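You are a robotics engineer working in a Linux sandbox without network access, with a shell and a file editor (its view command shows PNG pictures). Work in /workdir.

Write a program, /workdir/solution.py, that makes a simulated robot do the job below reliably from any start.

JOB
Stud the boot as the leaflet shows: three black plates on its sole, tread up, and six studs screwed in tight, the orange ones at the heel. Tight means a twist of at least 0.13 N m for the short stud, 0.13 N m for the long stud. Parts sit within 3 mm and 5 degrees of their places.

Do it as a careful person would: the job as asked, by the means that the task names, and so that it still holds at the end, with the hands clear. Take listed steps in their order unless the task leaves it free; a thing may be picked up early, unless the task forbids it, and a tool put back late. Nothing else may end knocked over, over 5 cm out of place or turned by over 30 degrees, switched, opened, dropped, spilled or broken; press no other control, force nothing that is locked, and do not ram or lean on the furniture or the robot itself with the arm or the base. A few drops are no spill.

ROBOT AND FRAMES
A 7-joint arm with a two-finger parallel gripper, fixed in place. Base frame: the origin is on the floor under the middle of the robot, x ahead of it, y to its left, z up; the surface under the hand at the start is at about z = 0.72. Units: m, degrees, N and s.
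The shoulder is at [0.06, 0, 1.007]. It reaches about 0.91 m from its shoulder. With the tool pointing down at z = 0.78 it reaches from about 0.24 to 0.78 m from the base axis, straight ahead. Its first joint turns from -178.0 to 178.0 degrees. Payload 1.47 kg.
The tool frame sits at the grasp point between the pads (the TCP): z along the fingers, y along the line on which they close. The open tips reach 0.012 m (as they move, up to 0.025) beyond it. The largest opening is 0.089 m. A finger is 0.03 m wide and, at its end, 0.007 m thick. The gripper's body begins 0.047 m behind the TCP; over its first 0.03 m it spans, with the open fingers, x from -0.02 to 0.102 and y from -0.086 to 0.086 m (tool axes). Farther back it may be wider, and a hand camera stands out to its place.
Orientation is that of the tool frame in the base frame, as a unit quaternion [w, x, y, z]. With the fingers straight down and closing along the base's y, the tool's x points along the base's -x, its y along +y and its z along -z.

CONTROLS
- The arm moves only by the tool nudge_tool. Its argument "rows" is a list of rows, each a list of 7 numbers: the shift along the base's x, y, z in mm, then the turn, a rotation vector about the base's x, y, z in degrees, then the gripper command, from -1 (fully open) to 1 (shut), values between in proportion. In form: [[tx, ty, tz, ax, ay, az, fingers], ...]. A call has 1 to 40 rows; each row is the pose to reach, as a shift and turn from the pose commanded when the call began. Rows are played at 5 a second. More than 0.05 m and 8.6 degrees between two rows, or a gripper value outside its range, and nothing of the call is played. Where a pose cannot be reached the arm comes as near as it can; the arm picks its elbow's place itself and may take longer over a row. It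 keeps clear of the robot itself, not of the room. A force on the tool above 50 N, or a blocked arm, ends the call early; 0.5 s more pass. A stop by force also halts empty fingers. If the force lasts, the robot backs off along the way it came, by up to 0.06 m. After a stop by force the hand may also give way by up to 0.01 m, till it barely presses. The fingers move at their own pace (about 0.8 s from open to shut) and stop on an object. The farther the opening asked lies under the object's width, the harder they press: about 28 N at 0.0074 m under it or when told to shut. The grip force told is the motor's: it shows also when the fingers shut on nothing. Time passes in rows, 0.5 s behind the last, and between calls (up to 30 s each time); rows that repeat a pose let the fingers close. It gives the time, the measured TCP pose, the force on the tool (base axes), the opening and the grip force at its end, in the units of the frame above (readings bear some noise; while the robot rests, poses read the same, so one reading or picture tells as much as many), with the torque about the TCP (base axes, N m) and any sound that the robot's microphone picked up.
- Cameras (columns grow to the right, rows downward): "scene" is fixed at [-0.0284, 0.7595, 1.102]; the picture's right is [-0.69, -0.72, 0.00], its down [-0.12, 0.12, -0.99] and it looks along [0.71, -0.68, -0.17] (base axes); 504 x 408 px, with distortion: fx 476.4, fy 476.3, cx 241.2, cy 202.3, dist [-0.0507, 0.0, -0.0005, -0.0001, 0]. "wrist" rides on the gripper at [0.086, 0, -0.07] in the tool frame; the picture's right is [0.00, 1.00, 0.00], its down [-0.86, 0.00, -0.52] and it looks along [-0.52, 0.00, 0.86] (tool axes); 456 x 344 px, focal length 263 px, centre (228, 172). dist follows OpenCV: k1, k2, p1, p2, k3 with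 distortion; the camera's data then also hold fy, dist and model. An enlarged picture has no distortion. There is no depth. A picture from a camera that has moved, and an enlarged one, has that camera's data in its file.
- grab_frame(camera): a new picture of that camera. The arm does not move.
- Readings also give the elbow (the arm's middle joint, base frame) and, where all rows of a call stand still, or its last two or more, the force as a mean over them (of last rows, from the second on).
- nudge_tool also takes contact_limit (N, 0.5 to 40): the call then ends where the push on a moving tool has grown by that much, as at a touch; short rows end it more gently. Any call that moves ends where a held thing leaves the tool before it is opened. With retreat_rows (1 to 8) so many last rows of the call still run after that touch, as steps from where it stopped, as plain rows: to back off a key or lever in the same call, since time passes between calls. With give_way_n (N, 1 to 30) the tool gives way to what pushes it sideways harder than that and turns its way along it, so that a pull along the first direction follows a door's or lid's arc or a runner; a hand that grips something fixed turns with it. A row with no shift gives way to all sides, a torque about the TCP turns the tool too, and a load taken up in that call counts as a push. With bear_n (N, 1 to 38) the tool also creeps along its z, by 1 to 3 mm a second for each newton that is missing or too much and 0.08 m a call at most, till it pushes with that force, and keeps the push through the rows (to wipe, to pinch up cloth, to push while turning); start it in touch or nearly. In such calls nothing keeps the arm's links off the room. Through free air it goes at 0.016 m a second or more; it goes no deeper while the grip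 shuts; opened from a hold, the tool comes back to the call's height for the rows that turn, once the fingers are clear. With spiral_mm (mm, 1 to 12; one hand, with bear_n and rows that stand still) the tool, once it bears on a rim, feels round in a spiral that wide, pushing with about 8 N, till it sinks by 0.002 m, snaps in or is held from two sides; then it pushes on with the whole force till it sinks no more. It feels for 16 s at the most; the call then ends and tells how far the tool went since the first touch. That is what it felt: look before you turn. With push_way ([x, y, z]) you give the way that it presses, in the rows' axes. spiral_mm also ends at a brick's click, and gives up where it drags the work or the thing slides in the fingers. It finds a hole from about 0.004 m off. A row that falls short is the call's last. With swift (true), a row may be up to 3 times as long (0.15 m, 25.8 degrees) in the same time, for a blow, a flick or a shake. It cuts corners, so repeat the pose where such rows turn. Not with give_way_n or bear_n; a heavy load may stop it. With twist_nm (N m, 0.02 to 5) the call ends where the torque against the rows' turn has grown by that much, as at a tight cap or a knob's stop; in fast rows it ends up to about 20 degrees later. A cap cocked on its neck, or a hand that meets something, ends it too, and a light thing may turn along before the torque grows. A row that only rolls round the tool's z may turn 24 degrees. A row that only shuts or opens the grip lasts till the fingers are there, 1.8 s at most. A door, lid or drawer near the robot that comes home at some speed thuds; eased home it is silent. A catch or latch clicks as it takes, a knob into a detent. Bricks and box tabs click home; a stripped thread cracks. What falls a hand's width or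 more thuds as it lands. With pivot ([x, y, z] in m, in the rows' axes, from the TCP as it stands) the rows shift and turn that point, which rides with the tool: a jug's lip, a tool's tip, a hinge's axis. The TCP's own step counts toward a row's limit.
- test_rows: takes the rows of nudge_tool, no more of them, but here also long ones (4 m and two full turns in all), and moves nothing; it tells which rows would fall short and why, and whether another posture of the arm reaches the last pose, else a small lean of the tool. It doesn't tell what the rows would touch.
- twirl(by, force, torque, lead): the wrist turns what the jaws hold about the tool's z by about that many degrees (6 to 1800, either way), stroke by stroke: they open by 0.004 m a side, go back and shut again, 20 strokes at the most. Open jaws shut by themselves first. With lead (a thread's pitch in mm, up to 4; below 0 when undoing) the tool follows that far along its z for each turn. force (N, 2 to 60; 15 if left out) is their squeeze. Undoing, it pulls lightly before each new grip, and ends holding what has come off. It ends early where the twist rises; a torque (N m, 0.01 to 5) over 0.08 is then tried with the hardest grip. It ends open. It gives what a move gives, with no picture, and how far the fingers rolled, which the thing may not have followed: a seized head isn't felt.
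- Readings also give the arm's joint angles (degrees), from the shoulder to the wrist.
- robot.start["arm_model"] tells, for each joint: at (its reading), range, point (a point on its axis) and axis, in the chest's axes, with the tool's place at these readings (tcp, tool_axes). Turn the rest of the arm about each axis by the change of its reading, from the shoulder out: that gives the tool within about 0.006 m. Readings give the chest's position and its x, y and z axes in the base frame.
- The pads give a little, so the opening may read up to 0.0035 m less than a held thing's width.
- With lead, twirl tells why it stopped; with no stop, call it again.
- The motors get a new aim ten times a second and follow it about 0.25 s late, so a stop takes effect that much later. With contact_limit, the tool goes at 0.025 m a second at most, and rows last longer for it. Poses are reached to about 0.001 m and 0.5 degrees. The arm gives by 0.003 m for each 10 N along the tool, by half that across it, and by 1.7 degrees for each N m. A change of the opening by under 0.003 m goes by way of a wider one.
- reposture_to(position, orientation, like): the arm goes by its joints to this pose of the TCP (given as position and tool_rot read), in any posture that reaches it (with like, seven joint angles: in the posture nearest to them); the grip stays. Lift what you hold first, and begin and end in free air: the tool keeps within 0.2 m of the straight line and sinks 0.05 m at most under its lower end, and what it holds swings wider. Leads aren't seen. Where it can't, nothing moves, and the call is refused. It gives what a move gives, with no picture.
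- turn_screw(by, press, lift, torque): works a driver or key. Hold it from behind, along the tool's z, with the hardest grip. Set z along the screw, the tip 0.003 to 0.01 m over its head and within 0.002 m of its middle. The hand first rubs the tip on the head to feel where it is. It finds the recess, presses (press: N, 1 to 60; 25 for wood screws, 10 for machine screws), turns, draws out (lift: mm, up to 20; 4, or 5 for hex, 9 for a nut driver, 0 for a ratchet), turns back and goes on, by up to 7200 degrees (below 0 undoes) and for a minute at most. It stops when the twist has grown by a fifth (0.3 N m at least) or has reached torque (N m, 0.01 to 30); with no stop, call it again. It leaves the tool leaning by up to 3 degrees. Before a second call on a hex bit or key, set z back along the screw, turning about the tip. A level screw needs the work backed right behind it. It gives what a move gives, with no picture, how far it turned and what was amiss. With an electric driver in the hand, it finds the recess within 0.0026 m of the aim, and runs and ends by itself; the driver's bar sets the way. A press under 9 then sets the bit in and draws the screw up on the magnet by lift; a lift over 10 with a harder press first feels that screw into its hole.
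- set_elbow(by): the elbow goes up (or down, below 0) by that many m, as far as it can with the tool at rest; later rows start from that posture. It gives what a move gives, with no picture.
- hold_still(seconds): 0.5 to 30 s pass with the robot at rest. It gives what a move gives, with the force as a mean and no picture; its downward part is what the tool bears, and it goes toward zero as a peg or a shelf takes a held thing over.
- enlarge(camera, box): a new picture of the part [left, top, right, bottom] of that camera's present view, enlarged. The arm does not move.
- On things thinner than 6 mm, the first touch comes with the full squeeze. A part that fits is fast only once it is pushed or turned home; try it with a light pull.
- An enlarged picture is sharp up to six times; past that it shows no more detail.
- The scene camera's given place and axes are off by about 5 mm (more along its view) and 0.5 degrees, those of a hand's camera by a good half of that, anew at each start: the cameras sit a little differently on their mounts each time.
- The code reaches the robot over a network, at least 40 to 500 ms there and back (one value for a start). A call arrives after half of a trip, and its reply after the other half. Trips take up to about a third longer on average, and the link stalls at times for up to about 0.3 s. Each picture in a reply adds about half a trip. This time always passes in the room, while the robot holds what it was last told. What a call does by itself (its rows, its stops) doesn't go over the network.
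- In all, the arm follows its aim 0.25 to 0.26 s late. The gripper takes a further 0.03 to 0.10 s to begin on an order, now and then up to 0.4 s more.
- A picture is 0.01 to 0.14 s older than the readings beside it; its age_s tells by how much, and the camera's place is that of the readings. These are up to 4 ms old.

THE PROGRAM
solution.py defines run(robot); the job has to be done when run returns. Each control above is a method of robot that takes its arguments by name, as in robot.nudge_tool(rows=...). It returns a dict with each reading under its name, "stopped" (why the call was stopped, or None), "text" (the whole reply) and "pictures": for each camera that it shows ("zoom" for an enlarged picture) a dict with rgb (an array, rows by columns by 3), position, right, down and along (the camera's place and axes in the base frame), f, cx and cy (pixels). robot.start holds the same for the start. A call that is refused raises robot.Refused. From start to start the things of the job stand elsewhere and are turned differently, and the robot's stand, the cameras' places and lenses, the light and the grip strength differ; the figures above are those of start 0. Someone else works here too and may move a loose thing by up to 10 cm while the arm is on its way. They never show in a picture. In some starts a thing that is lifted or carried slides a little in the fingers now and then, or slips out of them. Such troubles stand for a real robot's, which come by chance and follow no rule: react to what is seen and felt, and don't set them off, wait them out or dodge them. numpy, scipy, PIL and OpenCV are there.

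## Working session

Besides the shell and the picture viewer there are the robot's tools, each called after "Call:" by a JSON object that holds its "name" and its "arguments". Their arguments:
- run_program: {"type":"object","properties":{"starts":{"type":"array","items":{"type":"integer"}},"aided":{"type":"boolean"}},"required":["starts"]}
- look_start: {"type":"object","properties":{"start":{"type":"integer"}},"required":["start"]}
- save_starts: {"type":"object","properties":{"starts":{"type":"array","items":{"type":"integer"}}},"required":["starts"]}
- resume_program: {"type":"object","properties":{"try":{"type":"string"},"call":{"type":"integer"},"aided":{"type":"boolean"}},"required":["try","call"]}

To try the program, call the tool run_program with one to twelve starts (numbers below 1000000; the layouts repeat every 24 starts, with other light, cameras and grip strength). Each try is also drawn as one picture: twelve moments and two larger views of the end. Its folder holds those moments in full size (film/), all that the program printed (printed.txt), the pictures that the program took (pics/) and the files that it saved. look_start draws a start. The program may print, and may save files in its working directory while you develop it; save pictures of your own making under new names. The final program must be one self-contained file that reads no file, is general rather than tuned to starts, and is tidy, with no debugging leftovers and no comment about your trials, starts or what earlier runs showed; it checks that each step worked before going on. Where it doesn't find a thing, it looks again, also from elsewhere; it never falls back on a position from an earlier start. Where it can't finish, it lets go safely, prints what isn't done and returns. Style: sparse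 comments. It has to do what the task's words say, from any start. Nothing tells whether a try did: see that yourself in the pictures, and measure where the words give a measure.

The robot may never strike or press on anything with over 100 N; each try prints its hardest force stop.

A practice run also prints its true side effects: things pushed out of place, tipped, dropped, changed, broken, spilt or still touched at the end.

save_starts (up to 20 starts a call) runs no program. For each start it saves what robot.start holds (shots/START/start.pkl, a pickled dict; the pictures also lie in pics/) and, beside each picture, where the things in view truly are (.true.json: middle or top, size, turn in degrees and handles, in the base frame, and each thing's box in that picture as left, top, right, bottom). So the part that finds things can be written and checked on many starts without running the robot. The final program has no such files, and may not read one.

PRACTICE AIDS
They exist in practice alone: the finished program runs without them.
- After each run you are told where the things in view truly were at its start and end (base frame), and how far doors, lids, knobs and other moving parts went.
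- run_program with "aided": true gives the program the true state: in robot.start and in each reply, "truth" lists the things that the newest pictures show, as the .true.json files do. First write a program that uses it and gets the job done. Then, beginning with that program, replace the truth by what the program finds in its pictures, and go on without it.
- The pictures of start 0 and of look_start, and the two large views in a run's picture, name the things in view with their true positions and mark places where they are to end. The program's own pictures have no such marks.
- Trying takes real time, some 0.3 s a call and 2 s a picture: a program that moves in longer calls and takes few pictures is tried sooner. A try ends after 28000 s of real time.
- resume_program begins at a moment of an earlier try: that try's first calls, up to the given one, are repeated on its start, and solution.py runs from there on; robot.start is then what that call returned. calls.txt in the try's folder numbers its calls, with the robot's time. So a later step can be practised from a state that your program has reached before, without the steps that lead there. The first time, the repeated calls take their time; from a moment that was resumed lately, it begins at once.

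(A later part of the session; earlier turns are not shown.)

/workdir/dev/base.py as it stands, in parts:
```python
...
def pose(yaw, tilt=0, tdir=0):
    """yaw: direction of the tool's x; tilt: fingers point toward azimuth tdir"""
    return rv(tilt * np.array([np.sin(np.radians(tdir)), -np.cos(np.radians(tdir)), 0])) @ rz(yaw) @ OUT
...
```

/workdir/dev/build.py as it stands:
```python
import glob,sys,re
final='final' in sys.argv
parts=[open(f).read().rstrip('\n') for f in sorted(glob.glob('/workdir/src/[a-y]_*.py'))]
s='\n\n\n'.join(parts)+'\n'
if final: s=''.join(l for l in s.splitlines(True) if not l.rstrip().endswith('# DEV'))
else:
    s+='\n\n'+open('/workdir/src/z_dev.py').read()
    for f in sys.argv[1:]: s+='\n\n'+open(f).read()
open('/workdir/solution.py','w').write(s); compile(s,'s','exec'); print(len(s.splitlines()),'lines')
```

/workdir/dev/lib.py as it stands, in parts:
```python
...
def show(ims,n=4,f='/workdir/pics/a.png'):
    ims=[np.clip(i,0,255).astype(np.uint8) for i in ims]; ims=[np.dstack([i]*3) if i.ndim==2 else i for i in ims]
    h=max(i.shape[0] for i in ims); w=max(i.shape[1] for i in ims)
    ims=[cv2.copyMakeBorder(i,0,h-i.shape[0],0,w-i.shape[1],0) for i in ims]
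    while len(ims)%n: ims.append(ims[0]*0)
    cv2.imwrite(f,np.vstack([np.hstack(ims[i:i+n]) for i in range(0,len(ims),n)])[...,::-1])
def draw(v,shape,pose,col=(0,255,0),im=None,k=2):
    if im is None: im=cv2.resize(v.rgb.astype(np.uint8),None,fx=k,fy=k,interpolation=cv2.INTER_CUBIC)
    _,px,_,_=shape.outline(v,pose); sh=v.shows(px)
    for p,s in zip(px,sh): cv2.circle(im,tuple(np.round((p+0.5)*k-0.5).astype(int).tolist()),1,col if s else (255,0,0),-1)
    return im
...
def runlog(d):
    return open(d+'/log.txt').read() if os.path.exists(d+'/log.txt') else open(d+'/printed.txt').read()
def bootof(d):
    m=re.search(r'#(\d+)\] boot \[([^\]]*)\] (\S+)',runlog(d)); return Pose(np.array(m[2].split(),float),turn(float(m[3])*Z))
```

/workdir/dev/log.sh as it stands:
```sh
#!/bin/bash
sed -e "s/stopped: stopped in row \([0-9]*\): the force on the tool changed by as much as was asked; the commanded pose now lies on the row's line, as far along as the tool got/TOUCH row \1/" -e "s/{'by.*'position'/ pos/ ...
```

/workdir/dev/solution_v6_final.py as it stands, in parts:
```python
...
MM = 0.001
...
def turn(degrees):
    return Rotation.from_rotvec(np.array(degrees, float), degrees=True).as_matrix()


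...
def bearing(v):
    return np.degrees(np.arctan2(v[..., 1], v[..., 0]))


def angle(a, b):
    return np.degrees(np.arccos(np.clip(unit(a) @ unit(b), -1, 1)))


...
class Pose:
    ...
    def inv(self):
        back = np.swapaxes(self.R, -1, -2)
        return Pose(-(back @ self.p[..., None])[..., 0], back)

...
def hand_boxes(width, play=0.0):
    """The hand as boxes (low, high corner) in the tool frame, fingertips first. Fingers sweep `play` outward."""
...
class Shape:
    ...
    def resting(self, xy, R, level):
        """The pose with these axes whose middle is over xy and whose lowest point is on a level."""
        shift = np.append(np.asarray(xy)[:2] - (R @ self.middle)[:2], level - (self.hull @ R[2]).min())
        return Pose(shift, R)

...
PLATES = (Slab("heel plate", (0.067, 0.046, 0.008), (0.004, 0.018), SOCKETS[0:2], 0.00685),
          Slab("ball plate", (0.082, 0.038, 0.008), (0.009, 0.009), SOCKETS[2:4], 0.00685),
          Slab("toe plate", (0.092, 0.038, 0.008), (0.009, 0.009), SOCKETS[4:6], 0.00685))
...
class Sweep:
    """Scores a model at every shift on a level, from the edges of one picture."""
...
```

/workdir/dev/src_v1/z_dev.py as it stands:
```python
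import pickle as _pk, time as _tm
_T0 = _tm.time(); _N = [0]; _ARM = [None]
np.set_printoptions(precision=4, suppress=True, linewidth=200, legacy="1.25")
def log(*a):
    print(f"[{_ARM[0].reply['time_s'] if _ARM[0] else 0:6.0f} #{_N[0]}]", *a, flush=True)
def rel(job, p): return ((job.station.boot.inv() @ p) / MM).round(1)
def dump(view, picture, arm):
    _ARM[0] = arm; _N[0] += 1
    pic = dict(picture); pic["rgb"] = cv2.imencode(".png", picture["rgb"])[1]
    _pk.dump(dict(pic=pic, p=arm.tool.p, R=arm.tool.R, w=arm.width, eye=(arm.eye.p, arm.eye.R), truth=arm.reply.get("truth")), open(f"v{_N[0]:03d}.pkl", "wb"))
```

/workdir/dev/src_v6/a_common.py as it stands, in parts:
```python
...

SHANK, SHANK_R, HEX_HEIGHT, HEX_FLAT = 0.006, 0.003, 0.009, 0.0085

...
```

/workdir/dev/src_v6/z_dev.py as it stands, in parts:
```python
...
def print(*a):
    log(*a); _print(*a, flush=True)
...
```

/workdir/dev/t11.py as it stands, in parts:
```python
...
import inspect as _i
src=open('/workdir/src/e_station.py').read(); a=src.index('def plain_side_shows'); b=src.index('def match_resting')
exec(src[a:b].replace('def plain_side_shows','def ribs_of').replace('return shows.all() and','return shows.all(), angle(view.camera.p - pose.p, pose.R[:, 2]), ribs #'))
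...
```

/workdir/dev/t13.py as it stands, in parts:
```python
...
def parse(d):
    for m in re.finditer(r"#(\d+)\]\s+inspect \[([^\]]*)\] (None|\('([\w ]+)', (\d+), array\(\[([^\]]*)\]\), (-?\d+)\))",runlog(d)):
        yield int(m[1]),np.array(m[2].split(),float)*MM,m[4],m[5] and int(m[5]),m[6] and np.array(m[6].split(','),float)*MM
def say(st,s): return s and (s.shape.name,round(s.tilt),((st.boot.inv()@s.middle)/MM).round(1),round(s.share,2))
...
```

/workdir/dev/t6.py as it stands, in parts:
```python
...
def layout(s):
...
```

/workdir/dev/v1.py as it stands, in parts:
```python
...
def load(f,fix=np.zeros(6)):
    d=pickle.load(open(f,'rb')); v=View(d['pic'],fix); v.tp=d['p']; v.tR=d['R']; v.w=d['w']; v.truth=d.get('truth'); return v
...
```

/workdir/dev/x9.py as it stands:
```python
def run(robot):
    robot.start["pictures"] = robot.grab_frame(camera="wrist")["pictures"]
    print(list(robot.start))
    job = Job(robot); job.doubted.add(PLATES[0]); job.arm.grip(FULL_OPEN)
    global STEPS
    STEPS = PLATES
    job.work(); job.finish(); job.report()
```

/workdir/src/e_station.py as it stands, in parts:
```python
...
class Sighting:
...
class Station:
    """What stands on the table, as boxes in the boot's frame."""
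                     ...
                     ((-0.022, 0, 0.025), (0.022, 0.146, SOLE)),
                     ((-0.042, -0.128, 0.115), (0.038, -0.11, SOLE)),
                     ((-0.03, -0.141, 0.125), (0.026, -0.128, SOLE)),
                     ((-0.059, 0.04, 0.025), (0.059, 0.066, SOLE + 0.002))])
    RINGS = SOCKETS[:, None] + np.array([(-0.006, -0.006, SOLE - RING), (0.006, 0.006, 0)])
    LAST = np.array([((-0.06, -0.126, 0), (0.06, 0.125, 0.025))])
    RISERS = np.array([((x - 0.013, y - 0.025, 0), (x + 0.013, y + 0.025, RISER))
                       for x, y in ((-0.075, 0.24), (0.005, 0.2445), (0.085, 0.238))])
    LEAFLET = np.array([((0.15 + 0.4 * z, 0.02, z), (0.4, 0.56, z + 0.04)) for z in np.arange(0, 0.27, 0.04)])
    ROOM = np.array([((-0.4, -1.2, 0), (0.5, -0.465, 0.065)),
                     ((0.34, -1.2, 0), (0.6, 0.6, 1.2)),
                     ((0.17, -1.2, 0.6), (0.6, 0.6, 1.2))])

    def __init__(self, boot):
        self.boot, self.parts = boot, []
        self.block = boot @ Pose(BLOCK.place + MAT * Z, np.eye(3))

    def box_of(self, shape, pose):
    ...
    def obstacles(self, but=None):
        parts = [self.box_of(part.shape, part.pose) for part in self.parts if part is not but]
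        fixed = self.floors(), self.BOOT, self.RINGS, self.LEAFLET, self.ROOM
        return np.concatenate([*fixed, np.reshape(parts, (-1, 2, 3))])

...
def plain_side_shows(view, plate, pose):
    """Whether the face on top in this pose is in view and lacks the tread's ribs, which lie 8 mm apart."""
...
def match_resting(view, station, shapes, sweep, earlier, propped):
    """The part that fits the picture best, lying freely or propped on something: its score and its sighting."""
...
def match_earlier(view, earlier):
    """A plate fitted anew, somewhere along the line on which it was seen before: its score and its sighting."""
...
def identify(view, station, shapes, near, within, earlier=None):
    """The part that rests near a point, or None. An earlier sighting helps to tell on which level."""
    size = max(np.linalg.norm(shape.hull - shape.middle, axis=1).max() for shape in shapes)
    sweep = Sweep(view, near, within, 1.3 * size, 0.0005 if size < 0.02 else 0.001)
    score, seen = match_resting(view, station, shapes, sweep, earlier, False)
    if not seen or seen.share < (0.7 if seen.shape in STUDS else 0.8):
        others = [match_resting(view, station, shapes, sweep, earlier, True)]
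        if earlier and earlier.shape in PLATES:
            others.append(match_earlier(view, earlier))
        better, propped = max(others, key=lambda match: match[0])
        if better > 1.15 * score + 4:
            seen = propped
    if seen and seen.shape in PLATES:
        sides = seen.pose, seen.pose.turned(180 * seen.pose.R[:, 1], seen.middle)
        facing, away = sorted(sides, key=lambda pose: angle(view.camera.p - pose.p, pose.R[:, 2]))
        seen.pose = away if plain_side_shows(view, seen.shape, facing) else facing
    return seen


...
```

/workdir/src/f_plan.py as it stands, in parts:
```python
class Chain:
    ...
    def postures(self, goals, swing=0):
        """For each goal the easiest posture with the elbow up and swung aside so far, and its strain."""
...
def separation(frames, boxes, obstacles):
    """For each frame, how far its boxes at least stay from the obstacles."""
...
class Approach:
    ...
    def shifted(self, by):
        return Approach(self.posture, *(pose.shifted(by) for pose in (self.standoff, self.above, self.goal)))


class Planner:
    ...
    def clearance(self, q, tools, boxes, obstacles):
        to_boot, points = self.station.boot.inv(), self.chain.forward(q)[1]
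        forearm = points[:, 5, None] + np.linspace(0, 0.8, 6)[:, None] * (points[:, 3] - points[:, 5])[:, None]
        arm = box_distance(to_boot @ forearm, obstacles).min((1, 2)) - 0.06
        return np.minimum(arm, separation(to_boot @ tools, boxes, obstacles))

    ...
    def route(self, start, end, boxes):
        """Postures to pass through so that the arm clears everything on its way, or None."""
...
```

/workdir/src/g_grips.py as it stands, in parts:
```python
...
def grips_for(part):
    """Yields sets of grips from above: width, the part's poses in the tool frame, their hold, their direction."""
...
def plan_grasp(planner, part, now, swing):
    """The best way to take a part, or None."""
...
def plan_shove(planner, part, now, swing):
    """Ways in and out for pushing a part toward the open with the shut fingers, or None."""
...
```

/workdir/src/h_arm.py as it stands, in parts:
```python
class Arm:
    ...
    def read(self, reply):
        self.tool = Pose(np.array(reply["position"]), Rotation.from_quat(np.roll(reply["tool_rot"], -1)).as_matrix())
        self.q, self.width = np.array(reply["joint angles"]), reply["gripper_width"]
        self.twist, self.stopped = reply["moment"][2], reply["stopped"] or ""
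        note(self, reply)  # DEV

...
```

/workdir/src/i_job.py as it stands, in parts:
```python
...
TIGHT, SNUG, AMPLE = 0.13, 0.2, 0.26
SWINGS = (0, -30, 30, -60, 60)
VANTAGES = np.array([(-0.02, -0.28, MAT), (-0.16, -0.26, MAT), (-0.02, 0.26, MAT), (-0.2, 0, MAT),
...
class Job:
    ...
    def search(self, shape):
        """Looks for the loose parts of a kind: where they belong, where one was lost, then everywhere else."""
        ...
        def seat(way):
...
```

```bash
cd /workdir; bash dev/log.sh runs/031_start105 | head -30; cat > dev/t17.py <<'E'
__name__='x'; exec(open('/workdir/dev/t6.py').read())
_,ch=layout(9); d='/workdir/runs/031_start105'; st=Station(bootof(d))
H,B,T=PLATES
m=re.search(r"#(\d+)\]\s+inspect \[([^\]]*)\] \('ball",runlog(d))
v=load(f'{d}/v{int(m[1]):03d}.pkl'); part=identify(v,st,[B,T],st.boot@(np.array(m[2].split(),float)*MM),0.025)
print(part.middle,part.tilt,bearing(part.pose.R[:,0]))
st.parts=[Sighting(H,st.seat(H)),part,Sighting(T,T.resting([.53,.46],turn(88*Z),.741))]
pl=Planner(ch,st); now=np.array([20,-10,0,100,0,80,0.])
obs=st.obstacles(but=part)
names=['table','board','block','last','r0','r1','r2']+['boot']*len(st.BOOT)+['ring']*6+[f'leaf{k}' for k in range(len(st.LEAFLET))]+['room']*3+['part']*20
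if len(sys.argv)>1:
 for width,grips,hold,direction in list(grips_for(part))[1:]:
    tools=part.pose@grips.inv(); boxes=hand_boxes(width,0.002)
    sep=separation(st.boot.inv()@tools,boxes,obs)
    for dd in np.unique(direction):
        k=np.nonzero(direction==dd)[0]; k=k[sep[k].argmax()]
        if sep[k]<-0.002: continue
        per=[separation(st.boot.inv()@tools[[k]],boxes,obs[[j]])[0] for j in range(len(obs))]
        z=tools.R[k][:,2]
        print('  lean',round(angle(z,-Z)),'dir',round(bearing(z)),'cam',round(bearing(tools.R[k][:,0])),'sep',round(sep[k]/MM,1),names[int(np.argmin(per))])
        for sw in (0,-30,-45,-60,-75,-90):
            q,strain=ch.postures(tools[[k]],sw)
            if np.isfinite(strain[0]): print('      ',strain[0].round(2),q[0].round(), (pl.clearance(q,tools[[k]].shifted(Z),boxes,obs[:-6])/MM).round(1))
for sw in (0,-30,-45,-60,-75,-90):
    g=plan_grasp(pl,part,now,sw); s=plan_shove(pl,part,now,sw)
    print(sw,g and (round(g.cost,1),g.way.posture.round(),round(angle(g.way.goal.R[:,2],-Z)),pl.route(now,g.way.posture,hand_boxes(0.089)) is not None),s and s[0].posture.round())
E
python3 dev/t17.py v
```

```text
[ 0 #0] ['stopped', 'text', 'time_s', 'position', 'tool_rot', 'ft_force', 'mean force', 'moment', 'gripper_width', 'grip_force', 'joint angles', 'elbow', "joints allow a 
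[ 145 #10] calibration [ 2.24 -1.58 5.4 -0.11 0.22 -0.33 0.73 -3.74 -0.01 0.74] 0.62 0.33
[ 145 #10] boot [0.605 0.2201 0.72 ] -0.02 8
[ 153 #11] block [ 0.1 -0.1 -0.2] [411.05 0.85]
[ 160 #12] seated? heel plate [ 0.1 -0. -0.6] [ 1.1 -0.9 -0. ] [234.66 0.93]
[ 164 #14] inspect [124.5 255.4 25. ] ('ball plate', 180, [129.2, 267.3, 15. ]), -81)
[ 164 #15] inspect [-73.5 245.4 25. ] ('toe plate', 0, [-75.2, 240.4, 25. ]), 88)
[ 164 #15] Trouble: no ball plate can be gripped
[ 173 #17] inspect [124.6 257.3 25. ] ('ball plate', 180, [129.3, 267.3, 15. ]), -81)
[ 173 #18] inspect [-73.4 245.3 25. ] ('toe plate', 0, [-75.1, 240.3, 25. ]), 88)
[ 173 #18] Trouble: no ball plate can be gripped
[ 181 #20] inspect [124.6 255.3 25. ] ('ball plate', 180, [129.3, 267.3, 15. ]), -81)
[ 181 #21] inspect [-73.4 247.3 25. ] ('toe plate', 0, [-75. , 240.3, 25. ]), 88)
[ 181 #21] Trouble: no ball plate can be gripped
[ 189 #23] inspect [124.6 255.3 25. ] ('ball plate', 180, [129.3, 267.4, 15. ]), -81)
[ 189 #24] inspect [-73.4 247.3 25. ] ('toe plate', 0, [-75.1, 240.3, 25. ]), 88)
[ 189 #24] Trouble: no ball plate can be gripped
[ 196 #26] inspect [124.5 255.3 25. ] ('ball plate', 180, [129.2, 267.3, 15. ]), -81)
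[ 196 #27] inspect [-73.5 245.3 25. ] ('toe plate', 0, [-75.2, 240.3, 25. ]), 88)
[ 196 #27] Trouble: no ball plate can be gripped
[ 204 #29] inspect [124.5 257.3 25. ] ('ball plate', 180, [129.2, 267.3, 15. ]), -81)
[ 204 #30] inspect [-73.5 247.3 25. ] ('toe plate', 0, [-75.2, 240.3, 25. ]), 88)
[ 204 #30] Trouble: no ball plate can be gripped
[ 213 #30] Done: heel plate.
[ 213 #30] Not done: ball plate.
[ 213 #30] Not done: toe plate.
[0.7343 0.4874 0.735 ] 179.77002296185944 -80.78946763876789
  lean 0 dir -177 cam -171 sep 4.5 board
  lean 5 dir 9 cam -171 sep 3.5 board
  lean 10 dir 9 cam -171 sep 1.7 board
  lean 15 dir 9 cam -171 sep 1.3 board
  lean 20 dir 9 cam 9 sep -1.8 board
  lean 20 dir 9 cam -171 sep 0.2 board
  lean 25 dir 9 cam 9 sep -0.1 leaf0
  lean 25 dir 9 cam -171 sep -0.1 leaf0
  lean 30 dir 9 cam 9 sep -0.9 leaf0
  lean 30 dir 9 cam -171 sep -0.9 leaf0
  lean 35 dir 9 cam 9 sep -1.1 board
       0.62 [ 39.  78.   0.  39. -29.  35.  50.] [-8.2]
       0.47 [ 50.  81. -30.  40.  12.  33.  35.] [4.1]
       0.66 [ 55.  85. -45.  39.  33.  36.  28.] [11.7]
       0.88 [ 57.  90. -60.  37.  52.  40.  23.] [17.1]
       1.08 [ 59.  94. -75.  35.  68.  45.  20.] [20.2]
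       1.23 [ 59.  99. -90.  35.  84.  49.  19.] [21.4]
  lean 35 dir 9 cam -171 sep -1.1 board
       0.62 [  39.   78.    0.   39.  -29.   35. -130.] [-8.2]
       0.47 [  50.   81.  -30.   40.   12.   33. -145.] [4.1]
       0.66 [  55.   85.  -45.   39.   33.   36. -152.] [11.7]
       0.93 [  57.   90.  -60.   37.   52.   40. -157.] [17.1]
       1.21 [  59.   94.  -75.   35.   68.   45. -160.] [20.2]
       1.3 [-159.  -97.  -90.   36. -123.   62. -124.] [-11.6]
  lean 40 dir 9 cam 9 sep -1.0 board
       0.26 [ 38.  75.   0.  47. -41.  28.  61.] [-18.]
       0.26 [ 53.  78. -30.  49.   6.  24.  40.] [-0.]
       0.26 [ 58.  83. -45.  48.  31.  26.  29.] [13.5]
       0.31 [ 62.  89. -60.  45.  53.  32.  22.] [22.3]
       0.43 [ 64.  95. -75.  44.  71.  37.  18.] [26.8]
  lean 45 dir 9 cam 9 sep -0.6 board
       0.36 [ 38.  74.   0.  51. -54.  25.  73.] [-24.6]
       0.77 [ 54.  77. -30.  55.  -5.  16.  50.] [-5.]
       0.66 [ 61.  83. -45.  53.  28.  18.  33.] [15.5]
       0.37 [ 65.  90. -60.  51.  53.  24.  22.] [27.8]
       0.27 [ 68.  96. -75.  49.  72.  31.  18.] [33.3]
  lean 50 dir 9 cam 9 sep 0.1 leaf0
       0.48 [ 38.  73.   0.  52. -69.  23.  87.] [-27.1]
       0.84 [ 67.  91. -60.  54.  51.  17.  25.] [31.4]
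       0.43 [ 70.  98. -75.  52.  72.  24.  19.] [38.3]
       0.57 [ 71. 105. -90.  52.  89.  32.  17.] [40.]
  lean 55 dir 9 cam 9 sep 0.0 leaf0
       0.51 [ 38.  73.   0.  53. -83.  23. 100.] [-25.8]
       0.86 [ 71. 100. -75.  54.  71.  18.  21.] [40.3]
0 None None
-30 None None
-45 None None
-60 None None
-75 None None
-90 None None
```

```bash
cd /workdir; python3 - <<'E'
def sub(p,old,new):
    s=open(p).read(); assert s.count(old)==1,(p,old); open(p,'w').write(s.replace(old,new))
p='src/e_station.py'
sub(p,'''        seen.pose = away if plain_side_shows(view, seen.shape, facing) else facing
    return seen
''','''        ray = view.camera.p - seen.middle
        on_ribs = away.shifted(RIB * ray / ray[2] * (away.R[2, 2] < -0.99))
        seen.pose = on_ribs if plain_side_shows(view, seen.shape, facing) else facing
    return seen
''')
sub('src/a_common.py',"SHANK, SHANK_R, HEX_HEIGHT, HEX_FLAT = 0.006, 0.003, 0.009, 0.0085","SHANK, SHANK_R, HEX_HEIGHT, HEX_FLAT, RIB = 0.006, 0.003, 0.009, 0.0085, 0.002")
E
python3 dev/t17.py; python3 - <<'E'
import pickle,glob
for f in sorted(glob.glob('/workdir/runs/031_start105/v01[3-4].pkl')):
    for t in pickle.load(open(f,'rb'))['truth'] or []:
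        if 'leaf' in t['name'] or 'ball' in t['name']: print(t)
E
```

```text
[0.7332 0.4873 0.737 ] 179.77002296185944 -80.78946763876789
0 None None
-30 (28.7, array([ 54.,  71., -30.,  54.,   6.,  26.,  38.]), 40, True) None
-45 (28.7, array([ 61.,  76., -46.,  53.,  31.,  29.,  26.]), 40, True) None
-60 (28.8, array([ 65.,  83., -61.,  51.,  53.,  34.,  19.]), 40, True) [ 72.  79. -62.  67.  48.  26.  26.]
-75 (23.4, array([ 75.,  94., -75.,  60.,  73.,  20.,  15.]), 55, True) [ 75.  89. -77.  65.  70.  35.  19.]
-90 (29.6, array([ 74., 101., -90.,  57.,  90.,  35.,  13.]), 50, True) None
{'name': 'ball plate', 'centre': [0.733, 0.487, 0.736], 'size': [0.038, 0.082, 0.01], 'yaw': -171.0, 'tilt': 180, 'foot_top_z': [0.731, 0.741]}
{'name': 'leaflet', 'centre': [0.85, 0.53, 0.853], 'size': [0.42, 0.193, 0.265], 'yaw': -90.0, 'tilt': 0, 'foot_top_z': [0.72, 0.985]}
{'name': 'ball plate', 'centre': [0.733, 0.487, 0.736], 'size': [0.038, 0.082, 0.01], 'yaw': -171.0, 'tilt': 180, 'foot_top_z': [0.731, 0.741]}
{'name': 'leaflet', 'centre': [0.85, 0.53, 0.853], 'size': [0.42, 0.193, 0.265], 'yaw': -90.0, 'tilt': 0, 'foot_top_z': [0.72, 0.985]}
```

```bash
cd /workdir; sed -i '/print(list(robot.start))/d' dev/x9.py; python3 dev/build.py dev/x9.py
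```

```text
1836 lines
```

Call:
{"name": "resume_program", "arguments": {"try": "029_start105", "call": 83, "aided": true}}

```text
start 105: the program ran to its end; ended at 211 s after 78 calls; force stops 0; side effects: none; picture: runs/032_start105/film.png
truly, at the start (base frame, m): toe plate middle [0.53, 0.46, 0.746], turned -2.0 degrees; heel plate middle [0.61, 0.465, 0.746], turned 3.0 degrees; ball plate middle [0.69, 0.458, 0.746], turned 0.0 degrees; short stud middle [0.568, 0.048, 0.739], turned -20.0 degrees; short stud middle [0.611, 0.058, 0.742], turned -86.0 degrees; short stud middle [0.617, -0.052, 0.748], turned -56.0 degrees; short stud middle [0.68, -0.085, 0.742], turned 28.0 degrees; long stud middle [0.483, -0.045, 0.745], turned 96.0 degrees; long stud middle [0.729, 0.021, 0.745], turned 24.0 degrees
truly, at the end (base frame, m): toe plate middle [0.53, 0.46, 0.746], turned -2.0 degrees; heel plate middle [0.605, 0.322, 0.902], turned -90.0 degrees; ball plate middle [0.733, 0.487, 0.736], turned -171.0 degrees; short stud middle [0.568, 0.048, 0.739], turned -20.0 degrees; short stud middle [0.611, 0.058, 0.742], turned -86.0 degrees; short stud middle [0.617, -0.052, 0.748], turned -56.0 degrees; short stud middle [0.68, -0.085, 0.742], turned 28.0 degrees; long stud middle [0.483, -0.045, 0.745], turned 96.0 degrees; long stud middle [0.729, 0.021, 0.745], turned 24.0 degrees; boot on its last middle [0.605, 0.22, 0.818], turned -90.0 degrees; boot stud work board middle [0.605, 0.22, 0.731], turned -90.0 degrees
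Trouble: no ball plate can be gripped
Trouble: no ball plate can be gripped
Trouble: no ball plate can be gripped
Trouble: no ball plate can be gripped
Trouble: no ball plate can be gripped
Trouble: no ball plate can be gripped
Done: heel plate.
Not done: ball plate.
Not done: toe plate.
```

```bash
cd /workdir; bash dev/log.sh runs/032_start105 | head -9; python3 - <<'E'
import pickle,numpy as np
for s in (9,0,3):
    d=pickle.load(open(f'/workdir/shots/{s}/start.pkl','rb')); print(d['chest position'],d['chest axes'],d['arm_model']['at'])
E
```

```text
[ 145 #10] calibration [ 1.99 -1.07 4.95 0.01 0.26 -0.26 1.15 -3.35 0.51 0.72] 0.38 0.17
[ 145 #10] boot [0.605 0.2202 0.7205] -0.11 8
[ 154 #11] block [ 0.3 -0.1 -0.3] [385.18 0.82]
[ 160 #12] seated? heel plate [-0.1 -0.2 -0.6] [ 0.9 -1. -0. ] [235.03 0.93]
[ 166 #14] inspect [125.4 255.3 25. ] ('ball plate', 180, [128.8, 267. , 17. ]), -81)
[ 166 #15] inspect [-74.6 245.3 25. ] ('toe plate', 0, [-74.9, 240.1, 25. ]), 88)
[ 166 #15] Trouble: no ball plate can be gripped
[ 174 #17] inspect [125.4 255.3 25. ] ('ball plate', 180, [128.8, 267. , 17. ]), -81)
[ 174 #18] inspect [-74.6 245.3 25. ] ('toe plate', 0, [-74.9, 240.1, 25. ]), 88)
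[-0.0001, -0.0002, 1.0071] [[1.0, 0.0004, 0.0], [-0.0004, 1.0, 0.0], [0.0, 0.0, 1.0]] [54.7, 4.49, 0.14, 88.32, -0.01, 87.19, -125.18]
[-0.0, -0.0, 1.007] [[1.0, 0.0004, 0.0], [-0.0004, 1.0, 0.0], [0.0, 0.0, 1.0]] [-81.67, -47.14, 43.05, 115.5, 30.65, 100.98, 137.24]
[0.0001, 0.0, 1.0069] [[1.0, 0.0004, 0.0], [-0.0004, 1.0, 0.0], [0.0, 0.0, 1.0]] [49.73, -7.38, 1.02, 93.06, 0.13, 94.32, -129.27]
```

Call:
{"name": "save_starts", "arguments": {"starts": [105]}}

```text
shots/105: start.pkl, pics/000_scene.true.json, pics/000_wrist.true.json
```

```bash
cd /workdir; python3 - <<'E'
import pickle,numpy as np
for s in (9,105):
    d=pickle.load(open(f'/workdir/shots/{s}/start.pkl','rb')); print(d['chest position'],d['chest axes'],d['arm_model']['point'][:2],d['arm_model']['range'])
E
sed -i "s/^_,ch=layout(9); d='[^']*';/ch=Chain(pickle.load(open('shots\/105\/start.pkl','rb'))); d='\/workdir\/runs\/032_start105';/" dev/t17.py; python3 dev/t17.py v
```

```text
[-0.0001, -0.0002, 1.0071] [[1.0, 0.0004, 0.0], [-0.0004, 1.0, 0.0], [0.0, 0.0, 1.0]] [[0.06, 0.0, 0.0], [0.06, 0.0, 0.0]] [[-175.0, 175.0], [-116.0, 118.0], [-175.0, 175.0], [-3.0, 181.0], [-175.0, 175.0], [-95.0, 178.0], [-175.0, 175.0]]
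[0.0001, -0.0001, 1.007] [[1.0, 0.0004, 0.0], [-0.0004, 1.0, 0.0], [0.0, 0.0, 1.0]] [[0.06, 0.0, 0.0], [0.06, 0.0, 0.0]] [[-175.0, 175.0], [-116.0, 118.0], [-175.0, 175.0], [-3.0, 181.0], [-175.0, 175.0], [-95.0, 178.0], [-175.0, 175.0]]
[0.7343 0.487  0.7375] 179.91213754099206 -80.89885428164308
  lean 0 dir -17 cam -171 sep 6.0 leaf2
  lean 5 dir 9 cam -171 sep 5.3 board
  lean 10 dir 9 cam -171 sep 3.6 board
  lean 15 dir 9 cam -171 sep 2.7 board
  lean 20 dir 9 cam 9 sep 0.1 board
  lean 20 dir 9 cam -171 sep 1.5 board
  lean 25 dir 9 cam 9 sep 1.5 board
  lean 25 dir 9 cam -171 sep 1.5 board
  lean 30 dir 9 cam 9 sep 1.0 board
  lean 30 dir 9 cam -171 sep 1.0 board
  lean 35 dir 9 cam 9 sep 0.6 leaf0
       0.52 [ 39.  77.   0.  40. -30.  35.  51.] [-7.7]
       0.37 [ 51.  80. -30.  42.  12.  32.  35.] [4.5]
       0.54 [ 55.  84. -45.  40.  33.  35.  27.] [12.5]
       0.75 [ 58.  89. -60.  38.  52.  39.  23.] [18.2]
       0.93 [ 60.  94. -75.  37.  69.  44.  20.] [21.4]
       1.06 [ 60.  99. -90.  36.  84.  49.  19.] [22.7]
  lean 35 dir 9 cam -171 sep 0.6 leaf0
       0.52 [  39.   77.    0.   40.  -30.   35. -129.] [-7.7]
       0.37 [  51.   80.  -30.   42.   12.   32. -145.] [4.5]
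       0.54 [  55.   84.  -45.   40.   33.   35. -153.] [12.5]
       0.81 [  58.   89.  -60.   38.   52.   39. -157.] [18.2]
       1.08 [  60.   94.  -75.   37.   69.   44. -160.] [21.4]
       1.19 [-160.  -97.  -90.   38. -123.   63. -123.] [-10.6]
  lean 40 dir 9 cam 9 sep 0.3 leaf0
       0.25 [ 38.  74.   0.  48. -42.  28.  62.] [-17.4]
       0.27 [ 53.  78. -30.  50.   5.  23.  41.] [0.]
       0.25 [ 59.  83. -45.  49.  31.  26.  29.] [13.9]
       0.27 [ 63.  89. -60.  46.  53.  31.  22.] [23.]
       0.39 [ 65.  95. -75.  45.  71.  37.  18.] [27.6]
  lean 45 dir 9 cam 9 sep 0.3 leaf0
       0.35 [ 38.  73.   0.  51. -55.  25.  74.] [-23.8]
       0.81 [ 54.  76. -30.  55.  -6.  16.  51.] [-5.3]
       0.69 [ 61.  82. -45.  54.  27.  18.  33.] [15.7]
       0.39 [ 66.  89. -60.  51.  53.  24.  22.] [28.4]
       0.26 [ 68.  96. -75.  50.  72.  31.  18.] [34.]
  lean 50 dir 9 cam 9 sep 0.6 leaf0
       0.47 [ 38.  72.   0.  53. -70.  23.  88.] [-26.1]
       0.87 [ 68.  90. -60.  55.  51.  17.  25.] [31.9]
       0.44 [ 70.  98. -75.  53.  72.  24.  19.] [38.9]
       0.57 [ 71. 105. -90.  52.  89.  32.  17.] [40.7]
  lean 55 dir 9 cam 9 sep 1.4 board
       0.5 [ 38.  72.   0.  54. -85.  24. 102.] [-23.8]
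       0.89 [ 72. 100. -75.  55.  72.  18.  21.] [41.5]
0 None None
-30 None None
-45 None None
-60 None None
-75 (26.0, array([ 75.,  94., -75.,  60.,  73.,  20.,  16.]), 55, True) None
-90 None None
```

```bash
cd /workdir; python3 - <<'E'
def sub(p,old,new):
    s=open(p).read(); assert s.count(old)==1,(p,old); open(p,'w').write(s.replace(old,new))
sub('src/e_station.py','''    LEAFLET = np.array([((0.15 + 0.4 * z, 0.02, z), (0.4, 0.56, z + 0.04)) for z in np.arange(0, 0.27, 0.04)])
''','''    LEAFLET = np.array([((0.15 + 0.4 * low, 0.02, low), (0.4, 0.56, high))
                        for low, high in itertools.pairwise([0, 0.011, 0.022, *np.arange(0.04, 0.3, 0.04)])])
''')
sub('src/i_job.py',"SWINGS = (0, -30, 30, -60, 60)","SWINGS = (0, -40, 40, -75, 75)")
E
grep -n "LEAFLET" src/*.py; python3 --version; sed -i 's/^for sw in (0,-30,-45,-60,-75,-90)/for sw in (0,-30,-40,-60,-75,-90)/' dev/t17.py; python3 dev/t17.py
```

```text
src/e_station.py:43:    LEAFLET = np.array([((0.15 + 0.4 * low, 0.02, low), (0.4, 0.56, high))
src/e_station.py:63:        fixed = self.floors(), self.BOOT, self.RINGS, self.LEAFLET, self.ROOM
src/e_station.py:182:    beyond = np.concatenate([station.LEAFLET[:1], station.ROOM[:2]])
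Python 3.13.15
[0.7343 0.487  0.7375] 179.91213754099206 -80.89885428164308
0 None None
-30 (21.7, array([  56.,   69.,  -31.,   58.,   12.,   29., -147.]), 35, True) None
-40 (22.0, array([  61.,   72.,  -40.,   57.,   27.,   31., -154.]), 35, True) None
-60 (22.7, array([  67.,   80.,  -59.,   54.,   53.,   38., -164.]), 35, True) [ 71.  79. -61.  67.  48.  26.  26.]
-75 (23.2, array([  70.,   87.,  -74.,   53.,   71.,   44., -167.]), 35, True) [ 75.  89. -77.  65.  70.  35.  19.]
-90 (26.9, array([ 80., 101., -87.,  65.,  92.,  33.,  10.]), 50, True) None
```

```bash
cd /workdir; python3 dev/build.py dev/x9.py
```

```text
1837 lines
```

Call:
{"name": "resume_program", "arguments": {"try": "029_start105", "call": 83, "aided": true}}

```text
start 105: the program ran to its end; ended at 413 s after 186 calls; force stops 0; side effects: none; picture: runs/034_start105/film.png
truly, at the start (base frame, m): toe plate middle [0.53, 0.46, 0.746], turned -2.0 degrees; heel plate middle [0.61, 0.465, 0.746], turned 3.0 degrees; ball plate middle [0.69, 0.458, 0.746], turned 0.0 degrees; short stud middle [0.568, 0.048, 0.739], turned -20.0 degrees; short stud middle [0.611, 0.058, 0.742], turned -86.0 degrees; short stud middle [0.617, -0.052, 0.748], turned -56.0 degrees; short stud middle [0.68, -0.085, 0.742], turned 28.0 degrees; long stud middle [0.483, -0.045, 0.745], turned 96.0 degrees; long stud middle [0.729, 0.021, 0.745], turned 24.0 degrees
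truly, at the end (base frame, m): toe plate middle [0.602, 0.152, 0.902], turned -90.0 degrees; heel plate middle [0.605, 0.322, 0.902], turned -90.0 degrees; ball plate middle [0.605, 0.202, 0.902], turned -90.0 degrees; short stud middle [0.568, 0.048, 0.739], turned -20.0 degrees; short stud middle [0.611, 0.058, 0.742], turned -86.0 degrees; short stud middle [0.617, -0.052, 0.748], turned -56.0 degrees; short stud middle [0.68, -0.085, 0.742], turned 28.0 degrees; long stud middle [0.483, -0.045, 0.745], turned 96.0 degrees; long stud middle [0.729, 0.021, 0.745], turned 24.0 degrees; boot on its last middle [0.605, 0.22, 0.818], turned -90.0 degrees; boot stud work board middle [0.605, 0.22, 0.731], turned -90.0 degrees
Trouble: the ball plate does not go over its sockets
Trouble: the ball plate does not go over its sockets
Trouble: the ball plate does not go over its sockets
Trouble: the ball plate slipped out
Done: heel plate.
Done: ball plate.
Done: toe plate.
```

```bash
cd /workdir; bash dev/log.sh runs/034_start105 | head -120
```

```text
[ 147 #10] calibration [ 1.97 -1.32 5.1 -0.04 0.23 -0.31 0.65 -3.5 0.37 0.71] 0.48 0.41
[ 147 #10] boot [0.6049 0.2204 0.7204] -0.06 8
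[ 155 #11] block [-0. -0.1 -0.3] [385.81 0.82]
[ 161 #11] posture off [ 35. 0. 0. 123. -22. 29. 38.] [ 21.9 0.5 12.9 122.8 -21.9 29.4 37.2]
[ 163 #12] seated? heel plate [ 0. 0. -0.6] [ 0.9 -0.9 -0.1] [237.19 0.94]
[ 167 #14] inspect [124.1 257. 25. ] ('ball plate', 180, [128.5, 266.9, 17. ]), -81)
[ 167 #15] inspect [-73.9 245. 25. ] ('toe plate', 0, [-75. , 240.1, 25. ]), 88)
[ 167 #15] grasp ball plate t180 [128.5 266.9 17. ] cost 22.1 w82 play 4.5 slant 145 lean 35 z -0.8 [ 61. 72. -40. 57. 27. 31. -154.]
[ 178 #16] inspect [128.5 266.9 17. ] ('ball plate', 180, [124.5, 265.7, 18.4]), -81)
[ 178 #16] grasp ball plate t180 [124.5 265.7 18.4] cost 20.8 w82 play 4.5 slant 145 lean 35 z -1.8 [ 56. 76. -41. 47. 27. 35. -154.]
[ 185 #16] settle [ 0.3 -0.3 0.4] 0.3
[ 188 #16] at grasp [-0. -0.8 0.1] width 0.0821
[ 191 #17] in hand [-0.1 0.1 1.8] [ 0.7 -0.1 -0.5] [133.93 0.73] 0.0821
[ 191 #17] carry lay_down [-218.6 305. 25.6] 60 [ 57. 45. 0. 127. -4. -52. 1.]
[ 197 #18] in hand [ 1.4 -0.2 -1.4] [-1.3 3.2 1.7] [171.37 0.86] 0.0815
[ 197 #18] carry lay_down [-218.4 305.4 23.9] 60 [ 57. 46. 0. 127. -4. -52. 1.]
[ 202 #18] stopped: stopped in row 7: TOUCHe [0.7, -0.1, 0.9]
[ 205 #19] inspect [-209.5 320.9 27. ] ('ball plate', 90, [-210.1, 323.7, 19.8]), 153)
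[ 205 #19] grasp ball plate t90 [-210.1 323.7 19.8] cost 5.7 w82 play 4.5 slant -40 lean 50 z 5.6 [ 53. 38. 1. 127. -13. -35. 6.]
[ 210 #20] inspect [-210.1 323.7 19.8] ('ball plate', 90, [-209.4, 323. , 26.7]), 152)
[ 210 #20] grasp ball plate t90 [-209.4 323. 26.7] cost 5.7 w82 play 4.5 slant -40 lean 50 z 5.6 [ 54. 36. 1. 127. -12. -34. 5.]
[ 217 #20] settle [-0.4 -0. -0.3] 0.15
[ 220 #20] at grasp [-0.4 0.3 0.1] width 0.0821
[ 222 #21] in hand [-1.2 0. 1.7] [-0.1 0. -0. ] [183.09 0.87] 0.0821
[ 222 #21] carry seat [ -0.2 -27.8 199.4] 40 [ 7. 18. -0. 103. 46. 63. 73.]
[ 225 #21] REFUSED [ 51. 4. 3. 141. -11. -34. 4.] [ 17. -0. -0. 111. 46. 63. 73.]
[ 225 #21] REFUSED [ 51. 4. 3. 141. -11. -34. 4.] [ 34. 2. 1. 126. 17. 15. 39.]
[ 232 #22] in hand [ 0.3 0. -0.1] [-0.1 0.1 -0.1] [171.57 0.84] 0.0816
[ 232 #22] carry seat [ -0.2 -27.6 199.4] 40 [ 7. 18. -0. 103. 46. 63. 73.]
[ 239 #22] settle [ 0.7 -0. 0.5] 0.62
[ 241 #22] stopped: stopped in row 7: TOUCHe [-0.5, -1.0, 1.2]
[ 241 #22] lowered [ 0.8 -0.3 6.6] of 5.6
[ 258 #22] sound/odd: ['the tool went since the first touch: [0.0017, -0.0035, -0.0002]']
[ 258 #22] felt [ 2.7 -3.6 6.3]
[ 258 #22] Trouble: the ball plate does not go over its sockets
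[ 261 #22] carry seat [ -0.2 -27.6 199.4] 40 [ 7. 18. -0. 103. 46. 63. 73.]
[ 262 #23] in hand [-0.3 0. 0.1] [-0.2 0. 0.1] [178.65 0.87] 0.0816
[ 262 #23] carry seat [ -0.3 -27.9 199.6] 40 [ 7. 18. -0. 103. 46. 63. 73.]
[ 267 #23] settle [ 0.1 -0.3 0.3] 0.19
[ 269 #23] stopped: stopped in row 6: TOUCHe [-1.5, -0.4, 0.1]
[ 269 #23] lowered [ 0.3 -0.2 6.2] of 5.3
[ 286 #23] sound/odd: ['the tool went since the first touch: [0.0018, -0.0046, -0.0002]']
[ 286 #23] felt [ 2.3 -5. 6. ]
[ 286 #23] Trouble: the ball plate does not go over its sockets
[ 289 #23] carry seat [ -0.3 -27.9 199.6] 40 [ 7. 18. -0. 103. 46. 63. 73.]
[ 291 #24] in hand [-0. 0. -0.2] [-0.3 0.1 0.1] [175.33 0.86] 0.0816
[ 291 #24] carry seat [ -0.3 -27.8 199.9] 40 [ 7. 17. -0. 103. 46. 63. 73.]
[ 297 #24] settle [-0.1 0.3 -0.3] 0.29
[ 299 #24] stopped: stopped in row 6: TOUCHe [-0.4, 0.2, 0.5]
[ 299 #24] lowered [ 0.2 -0.1 5.6] of 4.8
[ 316 #24] sound/odd: ['the tool went since the first touch: [0.0018, -0.0035, -0.0003]']
[ 316 #24] felt [ 2. -3.4 5.4]
[ 316 #24] Trouble: the ball plate does not go over its sockets
[ 319 #24] carry lay_down [-207.6 9.4 22.6] 40 [ 45. 32. 0. 108. -20. 77. -19.]
[ 322 #24] stopped: the held thing left the tool; the commanded pose is now the measured o [-2.5, 5.7, 0.4]
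[ 322 #24] sound/odd: ['heard: thud']
[ 322 #24] posture off [ 45. 14. 0. 108. -20. 77. -19.] [27.9 25.1 1.6 91.1 6.6 94.3 20.1]
[ 322 #24] Trouble: the ball plate slipped out
[ 327 #26] inspect [-74.7 245.3 25. ] ('toe plate', 0, [-74.8, 239.9, 25. ]), 88)
[ 327 #27] inspect [-104.7 -36.7 25. ] ('ball plate', 12, [-90. , -56.4, 23.7]), 144)
[ 327 #27] grasp ball plate t12 [-90. -56.4 23.7] cost 4.0 w38 play 4.5 slant -25 lean 35 z 4.1 [ 27. 9. 2. 140. -76. 29. -45.]
[ 338 #28] inspect [-90. -56.4 23.7] ('ball plate', 12, [-89.3, -56.9, 23.3]), 144)
[ 338 #28] grasp ball plate t12 [-89.3 -56.9 23.3] cost 3.7 w38 play 4.5 slant -20 lean 31 z 3.3 [ 23. 9. 3. 140. -69. 25. -55.]
[ 347 #28] settle [-0.2 0. 0.1] 0.41
[ 350 #28] at grasp [0.2 0. 0.9] width 0.038
[ 353 #29] in hand [-0.2 -0.2 -0. ] [-0.4 0.1 -0.1] [132.15 0.82] 0.038
[ 353 #29] carry seat [ 6. -18.5 206. ] 20 [ 17. 46. 0. 49. 6. 104. 18.]
[ 362 #30] in hand None None None 0.038
[ 362 #30] carry seat [ 6. -18.5 206. ] 20 [ 17. 46. 0. 49. 6. 104. 18.]
[ 368 #30] settle [0.1 0.1 0.1] 0.37
[ 370 #30] lowered [0.1 0.3 2. ] of 6.2
[ 375 #31] seated? ball plate [-0.4 0.2 -0.2] [ 0.1 -0.2 -0.1] [160.66 0.76]
[ 375 #31] grasp toe plate t0 [-74.8 239.9 25. ] cost 1.2 w38 play 4.5 slant 0 lean 0 z -1.5 [ 44. 46. 0. 75. -0. 59. -43.]
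[ 381 #32] inspect [-74.8 239.9 25. ] ('toe plate', 0, [-75.3, 239.7, 25. ]), 88)
[ 381 #32] grasp toe plate t0 [-75.3 239.7 25. ] cost 0.4 w38 play 4.5 slant 0 lean 0 z -1.5 [ 44. 46. -0. 75. 0. 58. -44.]
[ 386 #32] settle [ 0.5 -0.3 0. ] 0.44
[ 389 #32] at grasp [ 0.2 -0.5 -0.9] width 0.0379
[ 392 #33] in hand [-0.4 -0.2 0.4] [-1.1 -0.5 0. ] [185.21 0.89] 0.0379
[ 392 #33] carry seat [ -2.7 -69.1 202.5] 1 [15. 17. -0. 96. 1. 66. 15.]
[ 397 #34] in hand [ 0.3 -0. -0.6] [-0.4 0.6 -0. ] [163.5 0.82] 0.0379
[ 397 #34] carry seat [ -2.8 -69.3 202.6] 1 [15. 18. -0. 95. 2. 67. 14.]
[ 402 #34] settle [ 0.1 -0.1 0.3] 0.27
[ 403 #34] lowered [0.8 0.2 3.1] of 3.6
[ 406 #34] stopped: stopped in row 3: it sank and bears again, or is held from two sides; [0.3, -0.6, 1.3]
[ 406 #34] sound/odd: ['the tool went since the first touch: [-0.001, -0.0003, -0.005]']
[ 406 #34] felt [-0.6 -0.3 -2.2]
[ 410 #35] seated? toe plate [-0.3 0.1 -0.8] [ 1.6 -0.2 -0. ] [218.46 0.85]
[ 413 #35] Done: heel plate.
[ 413 #35] Done: ball plate.
[ 413 #35] Done: toe plate.
```

View /workdir/runs/034_start105/film.png

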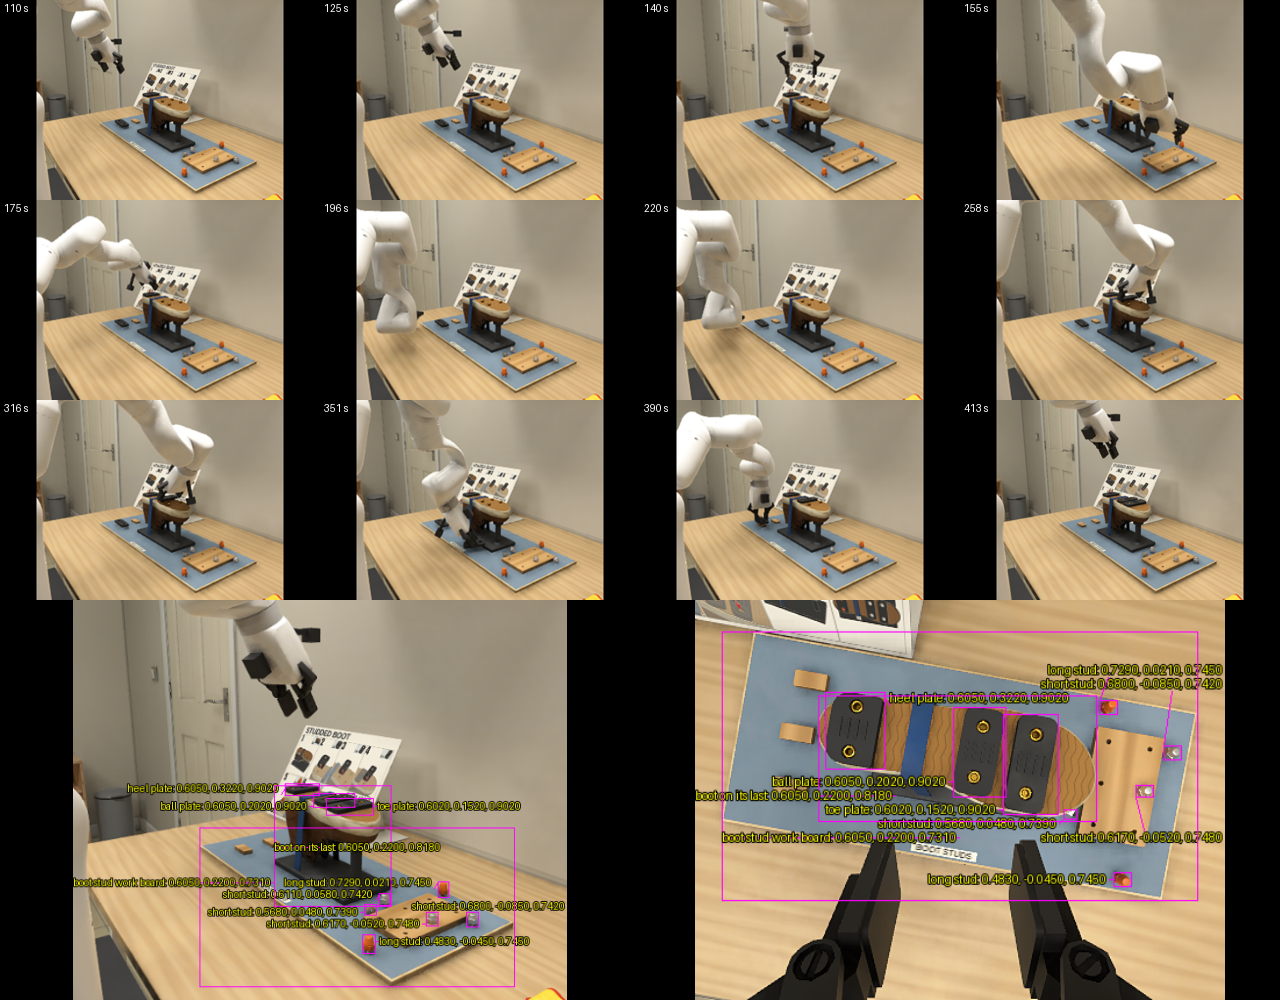

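```bash
cd /workdir; cat > dev/t18.py <<'E'
__name__='x'; exec(open('/workdir/dev/t13.py').read())
d='/workdir/runs/034_start105'; st=Station(bootof(d)); rec={r[0]:r for r in parse(d)}; H,B,T=PLATES; ims=[]; e=None
for n,within,use in ((14,.025,0),(16,.012,1),(19,.02,0),(20,.012,1)):
    v=load(f'{d}/v{n:03d}.pkl'); near=st.boot@rec[n][1]; ea=e if use else None
    sw=Sweep(v,near,within,1.3*0.045,0.001)
    for nm,m in (('rest',match_resting(v,st,[B],sw,ea,False)),('prop',match_resting(v,st,[B],sw,ea,True)),('earl',match_earlier(v,ea) if ea else (0,None))): print(n,nm,round(m[0]),say(st,m[1]))
    e=identify(v,st,[B],near,within,ea); print(' ->',say(st,e),((st.boot.inv()@v.camera.p)/MM).round())
    ims.append(cv2.resize(draw(v,B,e.pose),None,fx=.7,fy=.7,interpolation=cv2.INTER_AREA))
for n in (21,22): ims.append(cv2.resize(load(f'{d}/v{n:03d}.pkl').rgb,None,fx=1.4,fy=1.4))
show(ims,2)
E
python3 dev/t18.py
```

```text
14 rest 285 ('ball plate', 0, array([129.6, 267. ,  15. ]), 0.94)
14 prop 195 ('ball plate', 10, array([124.5, 266.3,  24.1]), 0.73)
14 earl 0 None
 -> ('ball plate', 180, array([128.5, 266.8,  17. ]), 0.94) [-75. 241. 386.]
16 rest 176 ('ball plate', 1, array([131.5, 266.3,  15.1]), 0.8)
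16 prop 123 ('ball plate', 22, array([130.2, 276.8,  22.2]), 0.74)
16 earl 217 ('ball plate', 180, array([128.6, 266.3,  16.4]), 0.92)
 -> ('ball plate', 179, array([127.4, 265.7,  17.1]), 0.8) [ -4. 246.  82.]
19 rest 0 None
19 prop 193 ('ball plate', 90, array([-210.1,  323.6,   19.8]), 0.88)
19 earl 0 None
 -> ('ball plate', 90, array([-210.1,  323.6,   19.8]), 0.88) [-223.  294.  170.]
20 rest 0 None
20 prop 185 ('ball plate', 90, array([-209.6,  323.3,   22.3]), 0.88)
20 earl 188 ('ball plate', 90, array([-209.3,  322.9,   26.7]), 0.88)
 -> ('ball plate', 90, array([-209.3,  322.9,   26.7]), 0.88) [-211.  312.  184.]
```

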